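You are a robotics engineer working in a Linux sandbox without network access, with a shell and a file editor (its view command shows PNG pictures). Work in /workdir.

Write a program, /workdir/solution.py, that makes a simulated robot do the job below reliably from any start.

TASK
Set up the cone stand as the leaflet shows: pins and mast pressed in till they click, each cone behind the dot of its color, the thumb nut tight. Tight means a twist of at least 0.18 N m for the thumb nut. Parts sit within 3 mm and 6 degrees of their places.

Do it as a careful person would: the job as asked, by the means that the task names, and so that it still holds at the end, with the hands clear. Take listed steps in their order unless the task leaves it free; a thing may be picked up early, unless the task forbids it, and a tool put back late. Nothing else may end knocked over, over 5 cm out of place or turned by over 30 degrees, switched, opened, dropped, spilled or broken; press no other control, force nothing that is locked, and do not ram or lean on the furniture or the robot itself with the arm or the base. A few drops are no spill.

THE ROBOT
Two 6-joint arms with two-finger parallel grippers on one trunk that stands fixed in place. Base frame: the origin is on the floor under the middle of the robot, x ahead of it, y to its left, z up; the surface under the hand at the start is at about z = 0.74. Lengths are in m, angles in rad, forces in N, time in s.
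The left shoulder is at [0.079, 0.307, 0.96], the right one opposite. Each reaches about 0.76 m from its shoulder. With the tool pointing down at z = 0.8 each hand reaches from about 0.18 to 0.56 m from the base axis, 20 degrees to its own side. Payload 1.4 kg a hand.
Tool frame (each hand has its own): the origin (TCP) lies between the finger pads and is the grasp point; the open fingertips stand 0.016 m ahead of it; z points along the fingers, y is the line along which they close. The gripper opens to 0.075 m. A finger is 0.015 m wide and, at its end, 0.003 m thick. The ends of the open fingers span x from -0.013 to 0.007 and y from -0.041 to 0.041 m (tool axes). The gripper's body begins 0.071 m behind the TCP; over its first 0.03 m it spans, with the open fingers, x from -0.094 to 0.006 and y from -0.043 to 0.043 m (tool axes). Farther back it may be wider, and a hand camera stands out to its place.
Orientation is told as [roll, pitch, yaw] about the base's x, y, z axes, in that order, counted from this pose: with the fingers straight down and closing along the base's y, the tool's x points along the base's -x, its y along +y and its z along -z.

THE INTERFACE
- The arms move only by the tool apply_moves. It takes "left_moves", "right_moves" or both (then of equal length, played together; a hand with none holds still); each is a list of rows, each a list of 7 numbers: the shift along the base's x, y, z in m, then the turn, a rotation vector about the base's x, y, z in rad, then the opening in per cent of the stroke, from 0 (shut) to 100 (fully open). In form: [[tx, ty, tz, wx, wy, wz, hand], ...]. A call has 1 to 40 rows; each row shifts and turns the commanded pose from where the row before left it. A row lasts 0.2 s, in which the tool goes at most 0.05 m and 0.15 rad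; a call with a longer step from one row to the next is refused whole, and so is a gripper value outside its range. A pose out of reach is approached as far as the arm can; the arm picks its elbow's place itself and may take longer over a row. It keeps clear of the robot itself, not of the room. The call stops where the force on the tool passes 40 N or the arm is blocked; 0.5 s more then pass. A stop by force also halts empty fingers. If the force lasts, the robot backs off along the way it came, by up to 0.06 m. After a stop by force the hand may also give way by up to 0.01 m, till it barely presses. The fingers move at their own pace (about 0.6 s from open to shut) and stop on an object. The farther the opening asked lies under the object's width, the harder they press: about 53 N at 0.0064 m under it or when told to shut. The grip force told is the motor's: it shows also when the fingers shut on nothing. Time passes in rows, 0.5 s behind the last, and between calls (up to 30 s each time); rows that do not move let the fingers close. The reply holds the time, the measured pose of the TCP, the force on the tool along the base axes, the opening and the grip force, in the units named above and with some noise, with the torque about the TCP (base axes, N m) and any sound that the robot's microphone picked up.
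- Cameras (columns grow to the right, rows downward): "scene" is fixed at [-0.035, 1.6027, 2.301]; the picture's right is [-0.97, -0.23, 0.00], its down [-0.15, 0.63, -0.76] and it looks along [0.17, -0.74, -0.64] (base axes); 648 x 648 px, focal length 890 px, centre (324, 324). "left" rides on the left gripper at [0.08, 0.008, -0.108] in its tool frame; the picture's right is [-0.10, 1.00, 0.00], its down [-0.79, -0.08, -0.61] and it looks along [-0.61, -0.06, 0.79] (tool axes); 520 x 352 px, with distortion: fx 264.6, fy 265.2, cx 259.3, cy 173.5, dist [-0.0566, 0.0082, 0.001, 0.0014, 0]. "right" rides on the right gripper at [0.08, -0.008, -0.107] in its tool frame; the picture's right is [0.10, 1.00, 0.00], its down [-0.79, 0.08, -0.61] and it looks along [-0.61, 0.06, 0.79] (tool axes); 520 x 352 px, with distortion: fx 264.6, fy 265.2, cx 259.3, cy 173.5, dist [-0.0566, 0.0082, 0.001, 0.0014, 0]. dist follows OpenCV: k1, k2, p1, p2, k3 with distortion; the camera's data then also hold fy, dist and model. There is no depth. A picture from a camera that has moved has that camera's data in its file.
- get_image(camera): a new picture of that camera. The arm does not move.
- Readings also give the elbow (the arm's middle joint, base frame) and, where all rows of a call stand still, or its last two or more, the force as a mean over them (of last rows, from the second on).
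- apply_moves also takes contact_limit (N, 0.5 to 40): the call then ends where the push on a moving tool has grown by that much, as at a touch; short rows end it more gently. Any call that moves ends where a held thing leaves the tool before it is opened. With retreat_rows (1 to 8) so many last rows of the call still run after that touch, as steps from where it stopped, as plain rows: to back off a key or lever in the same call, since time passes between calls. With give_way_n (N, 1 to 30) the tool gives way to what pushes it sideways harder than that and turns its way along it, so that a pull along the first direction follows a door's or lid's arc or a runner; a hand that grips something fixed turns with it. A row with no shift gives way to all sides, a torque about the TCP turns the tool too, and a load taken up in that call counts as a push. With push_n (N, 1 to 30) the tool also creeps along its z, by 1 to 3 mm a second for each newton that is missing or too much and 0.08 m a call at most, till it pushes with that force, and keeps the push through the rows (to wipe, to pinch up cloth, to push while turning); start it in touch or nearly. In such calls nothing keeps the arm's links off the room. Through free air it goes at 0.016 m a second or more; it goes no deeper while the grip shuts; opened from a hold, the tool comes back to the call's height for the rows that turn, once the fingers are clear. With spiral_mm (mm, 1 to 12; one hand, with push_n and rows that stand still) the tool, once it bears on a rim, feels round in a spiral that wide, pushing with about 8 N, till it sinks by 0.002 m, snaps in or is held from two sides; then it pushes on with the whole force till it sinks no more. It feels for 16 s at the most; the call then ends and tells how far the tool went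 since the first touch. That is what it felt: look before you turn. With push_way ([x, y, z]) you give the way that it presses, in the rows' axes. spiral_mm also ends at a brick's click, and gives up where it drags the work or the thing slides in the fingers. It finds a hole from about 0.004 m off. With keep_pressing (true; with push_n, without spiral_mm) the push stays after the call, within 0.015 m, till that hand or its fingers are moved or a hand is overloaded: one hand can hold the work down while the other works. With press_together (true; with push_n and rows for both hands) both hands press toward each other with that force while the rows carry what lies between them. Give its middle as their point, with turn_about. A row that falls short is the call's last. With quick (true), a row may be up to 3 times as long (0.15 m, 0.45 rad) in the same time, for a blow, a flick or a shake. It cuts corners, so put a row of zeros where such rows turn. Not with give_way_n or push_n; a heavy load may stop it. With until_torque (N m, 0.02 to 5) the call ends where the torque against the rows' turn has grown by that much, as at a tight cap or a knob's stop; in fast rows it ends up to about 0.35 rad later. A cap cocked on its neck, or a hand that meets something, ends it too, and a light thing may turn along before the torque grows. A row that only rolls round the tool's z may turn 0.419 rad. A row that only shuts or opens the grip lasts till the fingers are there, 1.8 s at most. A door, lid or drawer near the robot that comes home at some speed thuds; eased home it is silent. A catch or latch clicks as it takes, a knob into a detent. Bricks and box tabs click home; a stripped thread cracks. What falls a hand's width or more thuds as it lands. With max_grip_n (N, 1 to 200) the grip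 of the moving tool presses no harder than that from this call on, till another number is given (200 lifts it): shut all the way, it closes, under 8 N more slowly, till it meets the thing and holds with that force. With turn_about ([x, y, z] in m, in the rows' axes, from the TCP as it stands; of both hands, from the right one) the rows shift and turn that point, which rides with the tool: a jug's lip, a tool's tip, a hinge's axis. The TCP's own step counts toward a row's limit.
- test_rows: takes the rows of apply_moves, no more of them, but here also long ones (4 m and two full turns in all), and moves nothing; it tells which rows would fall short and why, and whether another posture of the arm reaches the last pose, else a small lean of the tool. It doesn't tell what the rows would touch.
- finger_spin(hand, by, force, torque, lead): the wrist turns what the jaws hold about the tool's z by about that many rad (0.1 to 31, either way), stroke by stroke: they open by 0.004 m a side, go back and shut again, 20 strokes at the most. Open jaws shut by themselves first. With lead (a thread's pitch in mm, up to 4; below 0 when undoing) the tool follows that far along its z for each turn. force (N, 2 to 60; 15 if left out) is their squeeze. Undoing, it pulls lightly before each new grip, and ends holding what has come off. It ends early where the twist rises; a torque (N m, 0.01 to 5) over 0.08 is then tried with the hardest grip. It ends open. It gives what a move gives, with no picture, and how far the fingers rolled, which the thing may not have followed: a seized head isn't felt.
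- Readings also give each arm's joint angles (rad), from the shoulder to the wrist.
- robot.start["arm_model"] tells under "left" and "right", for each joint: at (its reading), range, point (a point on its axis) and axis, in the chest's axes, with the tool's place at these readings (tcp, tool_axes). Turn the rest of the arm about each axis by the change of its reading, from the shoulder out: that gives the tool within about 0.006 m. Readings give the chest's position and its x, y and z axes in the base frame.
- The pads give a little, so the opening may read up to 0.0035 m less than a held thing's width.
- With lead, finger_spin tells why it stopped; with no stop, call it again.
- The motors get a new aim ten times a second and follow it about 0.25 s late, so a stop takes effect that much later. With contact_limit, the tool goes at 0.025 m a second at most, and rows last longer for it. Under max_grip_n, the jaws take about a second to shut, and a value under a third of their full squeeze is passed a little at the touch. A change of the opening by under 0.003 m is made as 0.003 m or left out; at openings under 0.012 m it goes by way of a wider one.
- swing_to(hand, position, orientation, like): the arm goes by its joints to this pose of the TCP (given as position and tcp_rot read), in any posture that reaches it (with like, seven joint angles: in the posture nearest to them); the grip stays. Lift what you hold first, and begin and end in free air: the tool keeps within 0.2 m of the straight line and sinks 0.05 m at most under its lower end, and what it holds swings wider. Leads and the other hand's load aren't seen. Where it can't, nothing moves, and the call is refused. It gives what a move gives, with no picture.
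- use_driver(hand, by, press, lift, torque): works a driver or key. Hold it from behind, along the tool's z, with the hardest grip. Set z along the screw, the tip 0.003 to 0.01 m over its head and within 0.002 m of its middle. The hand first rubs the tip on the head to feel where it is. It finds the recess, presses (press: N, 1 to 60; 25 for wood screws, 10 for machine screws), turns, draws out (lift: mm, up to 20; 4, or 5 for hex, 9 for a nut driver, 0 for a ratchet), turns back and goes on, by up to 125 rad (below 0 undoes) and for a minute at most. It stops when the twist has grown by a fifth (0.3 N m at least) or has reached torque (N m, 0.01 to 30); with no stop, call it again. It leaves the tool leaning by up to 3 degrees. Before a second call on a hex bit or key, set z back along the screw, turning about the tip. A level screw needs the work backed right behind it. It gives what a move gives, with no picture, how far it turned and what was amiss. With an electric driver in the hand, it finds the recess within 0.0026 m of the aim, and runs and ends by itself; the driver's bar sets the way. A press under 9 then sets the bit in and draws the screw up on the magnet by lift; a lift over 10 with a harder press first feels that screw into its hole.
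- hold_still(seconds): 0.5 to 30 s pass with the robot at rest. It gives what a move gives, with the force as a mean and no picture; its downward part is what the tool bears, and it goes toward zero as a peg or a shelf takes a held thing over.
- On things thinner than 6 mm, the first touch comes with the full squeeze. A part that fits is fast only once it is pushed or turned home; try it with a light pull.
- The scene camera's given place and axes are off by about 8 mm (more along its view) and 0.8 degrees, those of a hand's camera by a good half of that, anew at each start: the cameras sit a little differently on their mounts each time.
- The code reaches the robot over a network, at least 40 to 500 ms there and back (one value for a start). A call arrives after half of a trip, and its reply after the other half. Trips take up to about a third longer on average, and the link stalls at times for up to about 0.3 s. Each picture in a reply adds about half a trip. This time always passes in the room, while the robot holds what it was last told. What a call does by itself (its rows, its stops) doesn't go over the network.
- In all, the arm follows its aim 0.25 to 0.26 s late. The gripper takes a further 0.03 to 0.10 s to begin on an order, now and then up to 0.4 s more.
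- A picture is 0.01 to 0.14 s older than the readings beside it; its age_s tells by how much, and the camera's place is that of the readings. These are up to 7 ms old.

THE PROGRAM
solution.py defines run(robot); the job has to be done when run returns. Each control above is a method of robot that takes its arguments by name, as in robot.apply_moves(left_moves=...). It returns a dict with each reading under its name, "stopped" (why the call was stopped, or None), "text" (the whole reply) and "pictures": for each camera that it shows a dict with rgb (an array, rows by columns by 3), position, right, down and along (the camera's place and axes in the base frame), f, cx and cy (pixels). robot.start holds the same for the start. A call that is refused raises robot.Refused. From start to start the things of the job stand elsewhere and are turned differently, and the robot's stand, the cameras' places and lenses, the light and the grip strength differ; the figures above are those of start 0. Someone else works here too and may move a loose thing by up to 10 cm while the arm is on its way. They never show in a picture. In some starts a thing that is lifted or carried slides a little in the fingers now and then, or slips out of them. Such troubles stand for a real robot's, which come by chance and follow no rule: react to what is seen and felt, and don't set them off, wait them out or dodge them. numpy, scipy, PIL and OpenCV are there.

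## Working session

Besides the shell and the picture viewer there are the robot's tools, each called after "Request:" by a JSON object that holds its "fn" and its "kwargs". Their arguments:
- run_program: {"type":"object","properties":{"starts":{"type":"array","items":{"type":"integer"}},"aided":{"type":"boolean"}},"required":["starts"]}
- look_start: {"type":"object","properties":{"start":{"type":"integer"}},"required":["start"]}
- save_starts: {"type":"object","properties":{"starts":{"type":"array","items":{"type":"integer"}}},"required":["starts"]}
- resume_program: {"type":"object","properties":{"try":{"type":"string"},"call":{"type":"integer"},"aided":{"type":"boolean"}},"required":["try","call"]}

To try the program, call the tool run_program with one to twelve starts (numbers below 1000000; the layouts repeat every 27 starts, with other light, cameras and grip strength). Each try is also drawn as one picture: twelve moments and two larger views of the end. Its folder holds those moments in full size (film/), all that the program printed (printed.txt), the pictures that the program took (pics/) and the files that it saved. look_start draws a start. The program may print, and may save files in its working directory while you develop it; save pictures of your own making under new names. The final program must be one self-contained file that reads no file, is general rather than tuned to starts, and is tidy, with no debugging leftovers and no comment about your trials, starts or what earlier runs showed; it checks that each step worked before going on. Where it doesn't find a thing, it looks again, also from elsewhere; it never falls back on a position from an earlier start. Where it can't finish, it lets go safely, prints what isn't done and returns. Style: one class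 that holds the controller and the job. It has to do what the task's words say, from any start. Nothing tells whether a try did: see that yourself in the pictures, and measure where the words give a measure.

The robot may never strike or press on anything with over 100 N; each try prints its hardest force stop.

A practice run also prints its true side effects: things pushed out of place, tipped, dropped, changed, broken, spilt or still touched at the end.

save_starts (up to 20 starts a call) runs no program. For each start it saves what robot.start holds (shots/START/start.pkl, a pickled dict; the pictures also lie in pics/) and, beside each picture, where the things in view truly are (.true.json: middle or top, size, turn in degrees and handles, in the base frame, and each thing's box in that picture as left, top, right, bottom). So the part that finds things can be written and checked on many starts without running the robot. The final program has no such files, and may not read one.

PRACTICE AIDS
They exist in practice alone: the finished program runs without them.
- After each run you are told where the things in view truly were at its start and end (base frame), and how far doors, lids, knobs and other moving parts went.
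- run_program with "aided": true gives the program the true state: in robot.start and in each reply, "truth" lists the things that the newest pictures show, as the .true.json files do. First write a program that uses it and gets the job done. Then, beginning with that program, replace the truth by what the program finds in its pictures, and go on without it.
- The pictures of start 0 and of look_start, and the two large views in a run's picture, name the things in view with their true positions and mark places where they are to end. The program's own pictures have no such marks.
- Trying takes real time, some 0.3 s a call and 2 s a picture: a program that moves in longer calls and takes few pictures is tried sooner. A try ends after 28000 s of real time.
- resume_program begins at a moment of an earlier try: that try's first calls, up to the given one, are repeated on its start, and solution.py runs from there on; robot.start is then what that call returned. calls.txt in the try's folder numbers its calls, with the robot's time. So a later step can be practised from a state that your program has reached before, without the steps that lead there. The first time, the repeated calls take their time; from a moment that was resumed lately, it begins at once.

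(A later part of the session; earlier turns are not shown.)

```bash
cd /workdir && ls && wc -l src/*.py
```

```text
__pycache__
a2.py
a3.py
a4.py
a5.py
a6.py
cal.pkl
cam.py
dev.py
dump.py
dump.txt
dump2.py
e1.py
e10.py
e11.py
e12.py
e13.py
e14.py
e15.py
e16.py
e17.py
e18.py
e19.py
e2.py
e20.py
e3.py
e4.py
e5.py
e6.py
e7.py
e8.py
e9.py
ed.py
fin.py
kin.py
lg.sh
lib.py
mk.sh
mont.py
off.py
old
pics
runs
shots
shots.py
sm.py
solution.py
src
start0
t1.py
t10.py
t11.py
t12.py
t13.py
t14.py
t15.py
t16.py
t17.py
t18.py
t19.py
t2.py
t20.py
t21.py
t22.py
t23.py
t24.py
t25.py
t26.py
t27.py
t28.py
t29.py
t3.py
t30.py
t31.py
t32.py
t33.py
t34.py
t35.py
t36.py
t37.py
t38.py
t39.py
t4.py
t40.py
t41.py
t42.py
t43.py
t44.py
t45.py
t46.py
t47.py
t48.py
t49.py
t5.py
t50.py
t51.py
t6.py
t7.py
t8.py
t9.py
v
vw.py
x1.py
x2.py
x3.py
x4.py
x5.py
x6.py
x7.py
xl.py
   276 src/a_geo.py
   320 src/b_vis.py
   335 src/c_parts.py
   486 src/d_ctl.py
   278 src/e_see.py
   237 src/f_plan.py
   515 src/g_job.py
  2447 total
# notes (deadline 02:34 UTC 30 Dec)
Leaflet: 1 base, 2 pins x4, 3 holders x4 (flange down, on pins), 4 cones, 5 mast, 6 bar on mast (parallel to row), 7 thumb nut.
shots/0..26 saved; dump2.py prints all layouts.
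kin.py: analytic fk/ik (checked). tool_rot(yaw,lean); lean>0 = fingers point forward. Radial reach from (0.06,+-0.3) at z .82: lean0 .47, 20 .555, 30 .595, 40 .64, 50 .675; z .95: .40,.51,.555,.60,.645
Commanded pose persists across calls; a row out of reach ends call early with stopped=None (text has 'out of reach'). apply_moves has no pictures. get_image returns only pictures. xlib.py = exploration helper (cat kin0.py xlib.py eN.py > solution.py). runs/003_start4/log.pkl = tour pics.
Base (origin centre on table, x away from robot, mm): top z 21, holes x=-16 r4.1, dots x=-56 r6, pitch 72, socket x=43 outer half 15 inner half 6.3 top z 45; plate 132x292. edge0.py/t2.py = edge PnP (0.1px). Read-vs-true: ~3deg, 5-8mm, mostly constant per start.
runs/004_start6,11/log.pkl: finger pics (tag finger) + calibration poses (tag cal). Base is loose & may be moved by 'someone' early (start 11: +55mm).
Joints: backlash-like deadband mrad ~[5,14,11,11,9,8]; decaying dither (8 rows, 1.5x) gives ~0.7mm. Real time ~0.7 s per sim s, 2 starts ran in parallel.
'arm would meet the other arm' also cuts a call short (cmd pose then = where it got to).
```

```bash
cd /workdir && cat src/a_geo.py src/b_vis.py
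```

```text
"""Sets up the cone stand: pins, holders, cones, mast, guide bar and thumb nut.

The arms' readings are off by millimetres and degrees, so the hand cameras do the measuring.
Each camera is first tied to its fingers, then both arms are calibrated on the stand's base, and
every part is found by fitting its outline to the edges in a picture.  Poses are 4 x 4 matrices.
"""
import copy
import functools
import itertools
import math
import re
from types import SimpleNamespace as Record

import cv2
import numpy as np
from scipy.linalg import block_diag
from scipy.ndimage import distance_transform_edt
from scipy.spatial.transform import Rotation

MM = 0.001
DEG = math.pi / 180
UP = np.array([0.0, 0.0, 1.0])
TABLE, TRAY, RIM = 0.74, 0.748, 0.755   # heights of the table, a tray's floor and its rim

# ------------------------------------------------------------------------------------ poses


def turn(vector):
    """Rotation matrix of a rotation vector."""
    return cv2.Rodrigues(np.asarray(vector, float))[0]


def turn_of(matrix):
    """Rotation vector of a rotation matrix."""
    return Rotation.from_matrix(matrix[:3, :3]).as_rotvec()


def pose(position=(0, 0, 0), rotation=np.eye(3)):
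    result = np.eye(4)
    result[:3, :3], result[:3, 3] = rotation, position
    return result


def shift(x=0.0, y=0.0, z=0.0):
    return pose((x, y, z))


def spin(angle):
    return pose(rotation=turn(UP * angle))


def on_table(x, y, yaw):
    return shift(x, y, TABLE) @ spin(yaw)


def nudge(step):
    """Pose of a six-vector: a shift and a rotation vector."""
    return pose(step[:3], turn(step[3:]))


def gap(start, end):
    """The six-vector that leads from one pose to another, in the first one's axes."""
    between = inverse(start) @ end
    return np.r_[between[:3, 3], turn_of(between)]


def inverse(frame):
    return pose(-frame[:3, 3] @ frame[:3, :3], frame[:3, :3].T)


def carry(frame, points):
    return np.asarray(points) @ frame[:3, :3].T + frame[:3, 3]


def place_of(frame):
    return frame[:3, 3]


def heading(frame):
    return math.atan2(frame[1, 0], frame[0, 0])


def tilt_of(frame):
    return math.acos(min(1.0, frame[2, 2]))


def lies(frame):
    """Whether a pose is that of a thing on its side."""
    return tilt_of(frame) > 50 * DEG


def wrap(angle, period=2 * math.pi):
    return (angle + period / 2) % period - period / 2


def norm(vectors):
    return np.linalg.norm(vectors, axis=-1)


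def unit(vectors):
    return vectors / (norm(vectors)[..., None] + 1e-12)


def skew(v):
    return np.array([[0, -v[2], v[1]], [v[2], 0, -v[0]], [-v[1], v[0], 0]])


def transport(frame):
    """Matrix that turns a six-vector in a frame's axes into one in its parent's axes."""
    rotation = frame[:3, :3]
    return np.block([[rotation, skew(frame[:3, 3]) @ rotation], [np.zeros((3, 3)), rotation]])


def spread(*sigmas):
    return np.diag(np.square(sigmas))


FINGERS_DOWN = np.diag([-1.0, 1.0, -1.0])


def hand_pose(position, yaw, lean):
    """Tool pose that faces along yaw, with the fingers leaning forward from straight down."""
    return pose(position, turn(UP * yaw) @ turn([0, -lean, 0]) @ FINGERS_DOWN)


# -------------------------------------------------------------------------------------- arm

SHOULDER_OUT, UPPER_ARM, FOREARM, WRIST = 0.02, 0.264, (0.245, 0.06), 0.074
WRIST_TO_TOOL = np.array([0.044, 0.0, 0.1663])
TOOL_AXES = np.array([[0, 0, 1.0], [0, 1, 0], [-1, 0, 0]])
JOINT_LOW = np.array([-2.0, -1.535, 0.035, -1.535, 0.035, -2.059])
JOINT_HIGH = np.array([2.0, 2.059, 3.054, 1.535, 3.106, 2.059])
JOINT_LAG = np.array([6, 13, 10, 10, 10, 8]) * 1e-3   # how far friction keeps each joint behind
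JOINT_STIFFNESS = np.array([80, 80, 80, 10, 10, 10.0])
# An arm's errors, and how large they may be: the joints' offsets, three joints' sag under the arm's
# weight, the tool's six-vector and the shoulder's shift.
ARM_ERRORS = np.r_[15, 20, 12, 50, 40, 50, 3, 3, 3, 2, 1, 3, 8, 4, 12, 30, 30, 30] * 1e-3


def shoulder(side):
    """Where the first joint's axis is; side is 1 for the right arm and -1 for the left."""
    return np.array([0.06, -0.3 * side, 0.96])


def rest_pose(side):
    return hand_pose((0.24, -0.45 * side, 1.03), -0.6 * side, 20 * DEG)


def forward(side, q):
    """Tool pose, joint places and joint axes for six joint angles."""
    first = turn((0, 0, side * q[0]))
    upper = first @ turn((0, q[1], 0))
    fore = upper @ turn((0, q[2] - math.pi / 2, 0))
    wrist = fore @ turn((0, q[3], 0))
    swung = wrist @ turn((0, 0, side * (math.pi / 2 - q[4])))
    tool = swung @ turn((side * q[5], 0, 0)) @ TOOL_AXES
    places = np.cumsum([shoulder(side), SHOULDER_OUT * first[:, 0], UPPER_ARM * upper[:, 2],
                        fore @ (FOREARM[0], 0, FOREARM[1]), WRIST * wrist[:, 0], 0 * UP], axis=0)
    axes = np.array([side * UP, *[first[:, 1]] * 3, -side * wrist[:, 2], side * swung[:, 0]])
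    return pose(places[5] + tool @ WRIST_TO_TOOL, tool), places, axes


def backward(side, tool):
    """Joint angles for a tool pose, or None if it is too far."""
    wrist = carry(tool, -WRIST_TO_TOOL) - shoulder(side)
    swing = math.atan2(wrist[1], wrist[0])
    m = turn((0, 0, -swing)) @ tool[:3, :3] @ TOOL_AXES.T
    pitch = math.atan2(-m[2, 0], m[0, 0])
    out = math.hypot(wrist[0], wrist[1]) - SHOULDER_OUT - WRIST * math.cos(pitch)
    up = wrist[2] + WRIST * math.sin(pitch)
    fore = math.hypot(*FOREARM)
    cosine = (out * out + up * up - UPPER_ARM ** 2 - fore ** 2) / (2 * UPPER_ARM * fore)
    if abs(cosine) > 1:
        return None
    bend = math.acos(cosine)
    q2 = math.atan2(out, up) - math.atan2(fore * math.sin(bend), UPPER_ARM + fore * cosine)
    q3 = bend + math.atan2(FOREARM[1], FOREARM[0])
    return np.array([side * swing, q2, q3, pitch - q2 - q3 + math.pi / 2,
                     math.pi / 2 - side * math.asin(max(-1.0, min(1.0, m[1, 0]))),
                     side * math.atan2(-m[1, 2], m[1, 1])])


def joint_room(q):
    """How far the joints are from their ends and the elbow from being stretched."""
    if q is None:
        return -1.0
    return min((q - JOINT_LOW).min(), (JOINT_HIGH - q).min(), (q[2] - 0.4) / 3)


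def lead_for(side, q, point, force):
    """How far the command must lead the soft joints for them to put a force on a point."""
    _, places, axes = forward(side, q)
    return (np.cross(point - places, force) * axes).sum(1) / JOINT_STIFFNESS


def weight_torques(q):
    """Rough torque of the arm's own weight on the shoulder, elbow and wrist."""
    fore = q[1] + q[2] - math.pi / 2
    wrist = 1.6 * math.cos(fore + q[3])
    elbow = wrist + 4.5 * math.cos(fore - 0.24)
    return np.array([elbow + 7.6 * math.sin(q[1]), elbow, wrist])


def joint_errors(errors, q):
    """True minus read joint angles."""
    return errors[:6] + np.r_[0, errors[6:9] * weight_torques(q), 0, 0]


def true_tool(side, errors, q):
    return pose(errors[15:]) @ forward(side, q + joint_errors(errors, q))[0] @ nudge(errors[9:15])


def arm_doubt(side):
    """The covariance of an arm's errors, given that straight ahead they move the TCP by little."""
    tool = hand_pose(shoulder(side) + (0.3, 0, -0.08), 0, 0)
    q = backward(side, tool)
    slopes = np.array([place_of(true_tool(side, 1e-5 * axis, q) - tool) for axis in np.eye(18)]) / 1e-5
    return np.linalg.inv(spread(*1 / ARM_ERRORS) + slopes @ slopes.T / (3 * MM) ** 2)


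def read_joints(side, errors, tool):
    """The joint readings at which the tool truly has this pose, or None."""
    true = backward(side, pose(-errors[15:]) @ tool @ inverse(nudge(errors[9:15])))
    if true is None:
        return None
    return true - joint_errors(errors, true - errors[:6])


# -------------------------------------------------------------------------------- clearance

FINGER_BALLS = 24


@functools.lru_cache(64)
def hand_balls(opening):
    """Balls (x, y, z, radius) in the tool frame that fill the fingers, gripper and camera."""
    finger = [(4, 1.5, 13, 3), (-4, 1.5, 13, 3), (3, 3, 0, 4), (-12, 3, 0, 4), (2, 5, -15, 6),
              (-25, 5, -15, 6), (-2, 9, -35, 10), (-22, 9, -35, 10), (-40, 7, -35, 8),
              (-6, 14, -58, 15), (-32, 14, -58, 15), (-58, 12, -58, 14)]
    balls = [(x, s * (y + opening / MM / 2), z, r) for x, y, z, r in finger for s in (-1, 1)]
    balls += [(x, y, -85, 20) for x in (-12, -44, -76) for y in (-28, 0, 28)]
    balls += [(-44, 0, -125, 35), (-44, 0, -165, 38), (-95, 0, -165, 35)]
    balls += [(x, 0, -118, 9) for x in (0, 20, 40, 60)] + [(88, 0, -118, 19)]
    return np.array(balls) * MM


def block(frame, half_x, half_y, radius, low, high):
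    """An upright obstacle with a rounded rectangle as its footprint."""
    return [*frame[:2, 3], heading(frame), half_x, half_y, radius, low, high]


def floor(height):
    return block(shift(0.6), 0.45, 1.2, 0.0, 0.6, height)


def clearance(balls, blocks):
    """Least distance from any of the balls to any of the blocks."""
    x, y, yaw, half_x, half_y, radius, low, high = np.asarray(blocks).T
    dx, dy, z = balls[:, :1] - x, balls[:, 1:2] - y, balls[:, 2:3]
    along = np.maximum(abs(dx * np.cos(yaw) + dy * np.sin(yaw)) - half_x, 0)
    across = np.maximum(abs(dy * np.cos(yaw) - dx * np.sin(yaw)) - half_y, 0)
    beside, above = np.hypot(along, across) - radius, np.maximum(low - z, z - high)
    outside = np.hypot(np.maximum(beside, 0), np.maximum(above, 0))
    return (outside + np.minimum(np.maximum(beside, above), 0) - balls[:, 3:]).min()


def apart(balls, others):
    """Least distance between two sets of balls."""
    return (norm(balls[:, None, :3] - others[:, :3]) - balls[:, 3:] - others[:, 3]).min()


def limb_balls(side, q):
    """Balls along the forearm and the hand, as wide as the robot keeps its arms apart."""
    flange, places, _ = forward(side, q)
    line = [*np.linspace(places[2], places[3], 7), *np.linspace(places[4], carry(flange, (-0.044, 0, -0.09)), 4)]
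    return np.c_[line, np.full(len(line), 0.075)]

# --------------------------------------------------------------------------------- pictures

def make_shot(picture, camera):
    """A picture with its lens, the camera's pose and the layers that the edge search uses."""
    rgb = np.ascontiguousarray(picture['rgb'])
    smooth = cv2.GaussianBlur(rgb.astype(np.float32), (0, 0), 0.8)
    logs = cv2.GaussianBlur(np.log(smooth + 15), (0, 0), 1.0)
    return Record(rgb=rgb, smooth=smooth, camera=camera, hidden=np.zeros(rgb.shape[:2], np.uint8),
                  slope_u=cv2.Sobel(logs, -1, 1, 0) / 8, slope_v=cv2.Sobel(logs, -1, 0, 1) / 8,
                  focal=np.array([picture['f'], picture.get('fy', picture['f'])]),
                  centre=np.array([picture['cx'], picture['cy']]),
                  lens=np.array(picture.get('dist', np.zeros(5)), float))


def project(shot, points):
    """Pixels of points; those far outside the view all land outside the picture."""
    local = carry(inverse(shot.camera), points)
    flat = np.clip(local[..., :2] / np.maximum(local[..., 2:], 1e-3), -1.6, 1.6)
    x, y = flat[..., 0], flat[..., 1]
    k1, k2, p1, p2, k3 = shot.lens
    r = x * x + y * y
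    gain = 1 + r * (k1 + r * (k2 + r * k3))
    bent = np.stack([x * gain + 2 * p1 * x * y + p2 * (r + 2 * x * x),
                     y * gain + 2 * p2 * x * y + p1 * (r + 2 * y * y)], -1)
    return bent * shot.focal + shot.centre


def rays(shot, pixels):
    matrix = np.array([[shot.focal[0], 0, shot.centre[0]], [0, shot.focal[1], shot.centre[1]],
                       [0, 0, 1]])
    flat = cv2.undistortPoints(np.reshape(pixels, (-1, 1, 2)).astype(float), matrix, shot.lens)
    return np.c_[flat[:, 0], np.ones(len(flat))] @ shot.camera[:3, :3].T


def on_level(shot, pixels, height):
    """Where the rays of pixels meet a level plane."""
    way, eye = rays(shot, pixels), place_of(shot.camera)
    return eye + way * (height - eye[2]) / np.minimum(way[:, 2:], -1e-3)


def sample(layer, pixels):
    grid = np.float32(pixels).reshape(-1, pixels.shape[-2], 2)
    values = cv2.remap(layer, grid, None, cv2.INTER_LINEAR)
    return values.reshape(pixels.shape[:-1] + layer.shape[2:])


def in_view(shot, pixels, hidden=None):
    hidden = shot.hidden if hidden is None else hidden
    size = np.array(hidden.shape[::-1])
    index = np.clip(np.round(pixels), 0, size - 1).astype(int)
    inside = ((pixels > 3) & (pixels < size - 4)).all(-1)
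    return inside & (hidden[index[..., 1], index[..., 0]] == 0)


def cover(mask, shot, points, border=2):
    """Marks the convex hull of points in a mask."""
    hull = cv2.convexHull(np.int32(np.round(project(shot, points))))
    cv2.fillConvexPoly(mask, hull, 1)
    cv2.polylines(mask, [hull], True, 1, 2 * border + 1)


# An outline is an array of rows (point, tangent, shade).  Seen from the camera, it runs
# counterclockwise round what it bounds; shade is 1 where that is darker than its surround,
# -1 where it is lighter and 0 where it may be either.

def line(start, end, count, shade=0):
    start, end = np.array(start, float), np.array(end, float)
    steps = (np.arange(count)[:, None] + 1) / (count + 1)
    return np.c_[start + steps * (end - start), np.tile([*unit(end - start), shade], (count, 1))]


def arc(centre, radius, count, shade=0, middle=0.0, half=math.pi):
    angles = middle + half * (2 * np.arange(count) + 1 - count) / count
    out = np.c_[np.cos(angles), np.sin(angles), np.zeros(count)]
    return np.c_[centre + radius * out, np.cross(UP, out), np.full(count, shade)]


def frame_lines(centre, half_x, half_y, counts, shade=0):
    corners = centre + np.array([[1, -1, 0], [1, 1, 0], [-1, 1, 0], [-1, -1, 0]]) * (half_x, half_y, 0)
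    return np.vstack([line(corners[i], corners[(i + 1) % 4], counts[i % 2], shade) for i in range(4)])


def trace(shot, frame, outline):
    """Points, pixels, outward normals and shades of an outline at a pose."""
    rows = outline(carry(inverse(frame), place_of(shot.camera)))
    points = carry(frame, rows[:, :3])
    pixels = project(shot, points)
    along = unit(project(shot, points + 1e-4 * rows[:, 3:6] @ frame[:3, :3].T) - pixels)
    return points, pixels, np.c_[-along[:, 1], along[:, 0]], rows[:, 6]


def edge_strength(shot, pixels, normals, shades):
    """0 to 1: how clearly an edge of the right direction and shade lies at each pixel."""
    du, dv = sample(shot.slope_u, pixels), sample(shot.slope_v, pixels)
    across = du * normals[:, :1] + dv * normals[:, 1:]
    along = dv * normals[:, :1] - du * normals[:, 1:]
    right_way = across.sum(-1) * shades >= 0
    return np.clip((norm(across) - 0.7 * norm(along)) * right_way / 0.08, 0, 1)


def best_shift(views, frames, outline, offsets):
    """The pose, among all shifted by the offsets, whose outline lies best on edges in the views."""
    def scores(frame, shot, hidden):
        points, _, normals, shades = trace(shot, frame, outline)
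        pixels = project(shot, points + offsets[:, None])
        seen = in_view(shot, pixels, hidden)
        return (edge_strength(shot, pixels, normals, shades) * seen).sum(1) / (
            0.7 * seen.sum(1) + 0.3 * seen.sum(1).max() + 1)

    table = np.array([sum(scores(frame, *view) for view in views) for frame in frames])
    row, column = np.unravel_index(table.argmax(), table.shape)
    return pose(offsets[column]) @ frames[row]


def grid(step, *reaches):
    axes = [np.arange(-round(reach / step), round(reach / step) + 1) * step for reach in reaches]
    return np.stack(np.meshgrid(*axes), -1).reshape(-1, len(reaches))


def find_edges(shot, pixels, normals, shades, reach):
    """Offset along each normal of the strongest edge within reach, and its contrast."""
    steps = np.arange(-reach - 1, reach + 1.01, 0.5)
    profile = sample(shot.smooth, pixels[:, None] + steps[:, None] * normals[:, None])
    rise = profile[:, 2:] - profile[:, :-2]
    height = norm(rise) * (rise.sum(-1) * shades[:, None] >= 0)
    steps = steps[1:-1]
    peak = (height[:, 1:-1] >= height[:, :-2]) & (height[:, 1:-1] >= height[:, 2:])
    best = (peak * height[:, 1:-1] / (1 + (steps[1:-1] / reach) ** 2)).argmax(1)
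    rows = np.arange(len(pixels))
    before, top, after = height[rows, best], height[rows, best + 1], height[rows, best + 2]
    offsets = steps[best + 1] + 0.25 * (before - after) / np.minimum(before - 2 * top + after, -1e-6)
    found = peak[rows, best]
    return np.where(found, offsets, 0), found * top / (profile[rows, best + 2].mean(-1) + 15)


def sighting(shot, hidden, outline, frame, lever=np.eye(6)):
    """An outline that should show at a pose in a shot; the lever turns the unknowns into its move."""
    return Record(shot=shot, hidden=hidden, outline=outline, frame=frame, lever=lever)


def adjust(sights, doubt, reaches=(5, 4, 3, 2, 2)):
    """Finds the unknowns that lay all sights' outlines on edges; doubt is their covariance before.

    Light and blur make things look a little wider or slimmer, so each sight's swell is fitted too.
    Returns the unknowns and their covariance.  Each sight is left with its fitted pose, the count of
    its points in view, and the number and the share of those that found an edge.
    """
    size = len(doubt)
    known = block_diag(np.linalg.inv(doubt), np.eye(len(sights)) / 0.6 ** 2)
    state = np.zeros(len(known))

    def misses(k, extra=0.0):
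        sight = sights[k]
        frame = sight.frame @ nudge(sight.lever @ state[:size] + extra)
        return ((project(sight.shot, carry(frame, sight.points)) - sight.goals) * sight.normals).sum(1) + state[size + k]

    for reach in reaches:
        for sight in sights:
            frame = sight.frame @ nudge(sight.lever @ state[:size])
            points, pixels, normals, shades = trace(sight.shot, frame, sight.outline)
            offsets, contrast = find_edges(sight.shot, pixels, normals, shades, reach)
            seen = in_view(sight.shot, pixels, sight.hidden)
            sight.points, sight.normals = carry(inverse(frame), points)[seen], normals[seen]
            sight.goals = (pixels + offsets[:, None] * normals)[seen]
            sight.trust = np.clip((contrast[seen] - 0.03) / 0.12, 0, 1)
        for _ in range(3):
            information, pull = known, known @ state
            for k, sight in enumerate(sights):
                miss = misses(k)
                slopes = np.zeros((len(state), len(miss)))
                slopes[:size] = sight.lever.T @ [(misses(k, 1e-5 * axis) - miss) / 1e-5 for axis in np.eye(6)]
                slopes[size + k] = 1
                weighted = slopes * sight.trust / (1 + (3 * miss / reach) ** 2) ** 2 / 0.6 ** 2
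                information, pull = information + weighted @ slopes.T, pull + weighted @ miss
            state = state - np.linalg.solve(information, pull)
            state[size:] = np.clip(state[size:], -1, 1)
    for k, sight in enumerate(sights):
        sight.count, sight.hits = len(sight.trust), int(((abs(misses(k)) < 0.8) & (sight.trust > 0.15)).sum())
        sight.share, sight.frame = sight.hits / max(sight.count, 1), sight.frame @ nudge(sight.lever @ state[:size])
    return state[:size], np.linalg.inv(information)[:size, :size]


def fit_outline(view, outline, start, doubt, reaches=(4, 3, 2, 2)):
    """Fits one outline in a view, which is a shot and the mask of what is hidden in it."""
    fit = sighting(*view, outline, start)
    fit.doubt = adjust([fit], doubt, reaches)[1]
    return fit


# ---------------------------------------------------------------------------------- gripper

# The open fingers' outline as the left camera sees it (mm, tool frame); the right is its mirror.
FINGER_CORNERS = np.array([
    (7.5, -66.3, -63.7), (7.0, -45.0, -11.6), (7.0, -40.2, 15.8), (6.0, -37.9, 16.3),
    (-6.0, -37.4, 15.0), (-60.5, -39.7, -52.4), (-67.2, 41.2, -46.7), (-6.0, 37.4, 14.3),
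    (5.6, 37.9, 16.9), (6.9, 40.2, 16.1), (7.2, 45.0, -11.9), (7.2, 62.4, -53.4),
    (8.5, 2.8, -64.3), (7.9, 27.5, -63.9)]) * MM
FINGER_EDGES = [(0, 1, 10), (1, 2, 6), (2, 3, 2), (3, 4, 3), (4, 5, 14), (6, 7, 14), (7, 8, 3),
                (8, 9, 2), (9, 10, 6), (10, 11, 10), (12, 13, 6)]
STROKE = 0.075


def finger_outline(side):
    corners = FINGER_CORNERS * (1, -side, 1)
    rows = np.vstack([line(corners[a], corners[b], count, 1) for a, b, count in FINGER_EDGES])
    rows[:, 3:6] *= side
    return lambda eye: rows


def gripper_pieces(opening):
    """Corners of convex pieces that together fill the gripper, in the tool frame."""
    tip = [(7, 0, 16.5), (7, 3, 16.5), (-6, 0, 15.5), (-6, 3, 15.5)]
    knee = [(7.5, 0, -12), (7.5, 8, -12), (-30, 0, -12), (-30, 5, -12)]
    root = [(8, 2, -53), (8, 28, -53), (8, 2, -75), (8, 30, -75), (-75, 2, -60), (-75, 30, -75)]
    pieces = [(np.array(piece) * MM + (0, opening / 2, 0)) * (1, s, 1)
              for piece in (tip + knee, knee + root) for s in (-1, 1)]
    wide = max(0.05, opening / 2 + 0.03)
    return pieces + [np.array([(x, y, z) for x in (0.009, -0.09) for y in (-wide, wide)
                               for z in (-0.062, -0.1)])]


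# ------------------------------------------------------------------------------------- base
# Its frame lies on the table under its middle; x points away from the row of dots.

BASE_HALF = (0.066, 0.146)
BASE_TOP, SOCKET_TOP = 0.021, 0.045
SLOTS = np.array([1.5, 0.5, -0.5, -1.5]) * 0.072
HOLES = np.array([(-0.016, y, BASE_TOP) for y in SLOTS])
DOTS = np.array([(-0.056, y, BASE_TOP) for y in SLOTS])
SOCKET = np.array([0.043, 0.0, SOCKET_TOP])
PLAIN = np.array([(x, y, BASE_TOP) for x in (-0.036, 0.005) for y in np.linspace(-0.13, 0.13, 9)])
BASE_EDGES = np.vstack([arc(hole, 4 * MM, 16, 1) for hole in HOLES]
                       + [arc(dot, 5.9 * MM, 20, 1) for dot in DOTS]
                       + [frame_lines(SOCKET, 6.3 * MM, 6.3 * MM, (5, 5), 1),
                          frame_lines(SOCKET, 14.9 * MM, 14.9 * MM, (6, 6))])
BASE_RIM = frame_lines(UP * BASE_TOP, *BASE_HALF, (30, 14))
# How much red, green and blue a spot of each colour takes from the base's cream.
SPOTS = {'yellow': (0.05, 0.25, 0.97), 'green': (0.71, 0.37, 0.59), 'red': (0.2, 0.71, 0.68),
         'blue': (0.79, 0.59, 0.16), 'dark': (0.56, 0.57, 0.6)}


def base_outline(eye):
    """The base's marks and upper edges, but for those that lie close to a lower edge as seen from an eye."""
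    way = eye - BASE_RIM[:, :3]
    out = (way * np.cross(BASE_RIM[:, 3:6], UP)).sum(1)
    side = BASE_TOP * out / np.hypot(out, way[:, 2]) / norm(way)
    return np.vstack([BASE_EDGES, BASE_RIM[(side < 0.0015) | (side > 0.02)]])


def base_marks(shot):
    """Small spots on a light ground: their pixels, places and colour names."""
    low = shot.smooth.min(2)
    marks = []
    for size in (15, 41):
        kernel = cv2.getStructuringElement(cv2.MORPH_RECT, (size, size))
        ground = cv2.morphologyEx(shot.smooth, cv2.MORPH_CLOSE, kernel)
        spots = np.uint8((low < 0.74 * ground.min(2)) & (shot.hidden == 0))
        count, labels, stats, middles = cv2.connectedComponentsWithStats(spots)
        for index in range(1, count):
            left, top, width, height, area = stats[index]
            if area < 6 or max(width, height) > 1.3 * size or area < 0.5 * width * height:
                continue
            place = on_level(shot, middles[index], TABLE + BASE_TOP)[0]
            depth = carry(inverse(shot.camera), place)[2]
            if not 4 * MM < max(width, height) * depth / shot.focal[0] < 22 * MM:
                continue
            u, v = np.round(middles[index]).astype(int)
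            loss = unit(1 - shot.smooth[v, u] / (ground[v, u] + 1))
            name = min(SPOTS, key=lambda key: norm(loss - SPOTS[key]))
            if all(norm(mark.pixel - middles[index]) > 3 for mark in marks):
                marks.append(Record(pixel=middles[index], place=place, colour=name))
    return marks


def find_base(shot, colours=None):
    """The base's rough pose and its dots' colours from left to right, or None.

    With the colours known, two dots are enough; without them all four have to show.
    """
    marks = base_marks(shot)
    dots = [mark for mark in marks if mark.colour != 'dark']
    if len(dots) < 2:
        return None
    places = np.array([complex(*mark.place[:2]) for mark in marks])
    model = np.array([complex(*point[:2]) for point in (*DOTS, *HOLES)])
    best = None
    for one in dots:
        for other in dots:
            slots = (0, 3) if colours is None else [colours.index(m.colour) for m in (one, other)]
            if slots[0] >= slots[1]:
                continue
            start, end = complex(*one.place[:2]), complex(*other.place[:2])
            factor = (end - start) / (model[slots[1]] - model[slots[0]])
            if not 0.8 < abs(factor) < 1.25 or abs(np.angle(factor)) > 60 * DEG:
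                continue
            apart = abs((start + factor * (model - model[slots[0]]))[:, None] - places)
            match = [marks[row.argmin()] if row.min() < 8 * MM else None for row in apart]
            names = [mark and mark.colour for mark in match[:4]]
            if colours is None and set(names) != set(SPOTS) - {'dark'}:
                continue
            names = colours or names
            pairs = [(point, mark.pixel) for point, mark, name
                     in zip((*DOTS, *HOLES), match, names + ['dark'] * 4) if mark and mark.colour == name]
            if best is None or len(pairs) > len(best[0]):
                middle = start - factor * model[slots[0]]
                best = pairs, shift(middle.real, middle.imag, TABLE) @ spin(np.angle(factor)), names
    if best is None:
        return None
    pairs, start, names = best
    points, pixels = map(np.array, zip(*pairs))
    frame, known = start, np.linalg.inv(spread(0.05, 0.05, 0.01, 0.04, 0.04, 0.3))
    for _ in range(6):
        miss = (project(shot, carry(frame, points)) - pixels).ravel()
        slopes = np.array([(project(shot, carry(frame @ nudge(1e-5 * axis), points)) - pixels).ravel()
                           - miss for axis in np.eye(6)]) / 1e-5
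        frame = frame @ nudge(-np.linalg.solve(known + slopes @ slopes.T,
                                               slopes @ miss + known @ gap(start, frame)))
    return Record(frame=frame, colours=names, marks=len(pairs))
```

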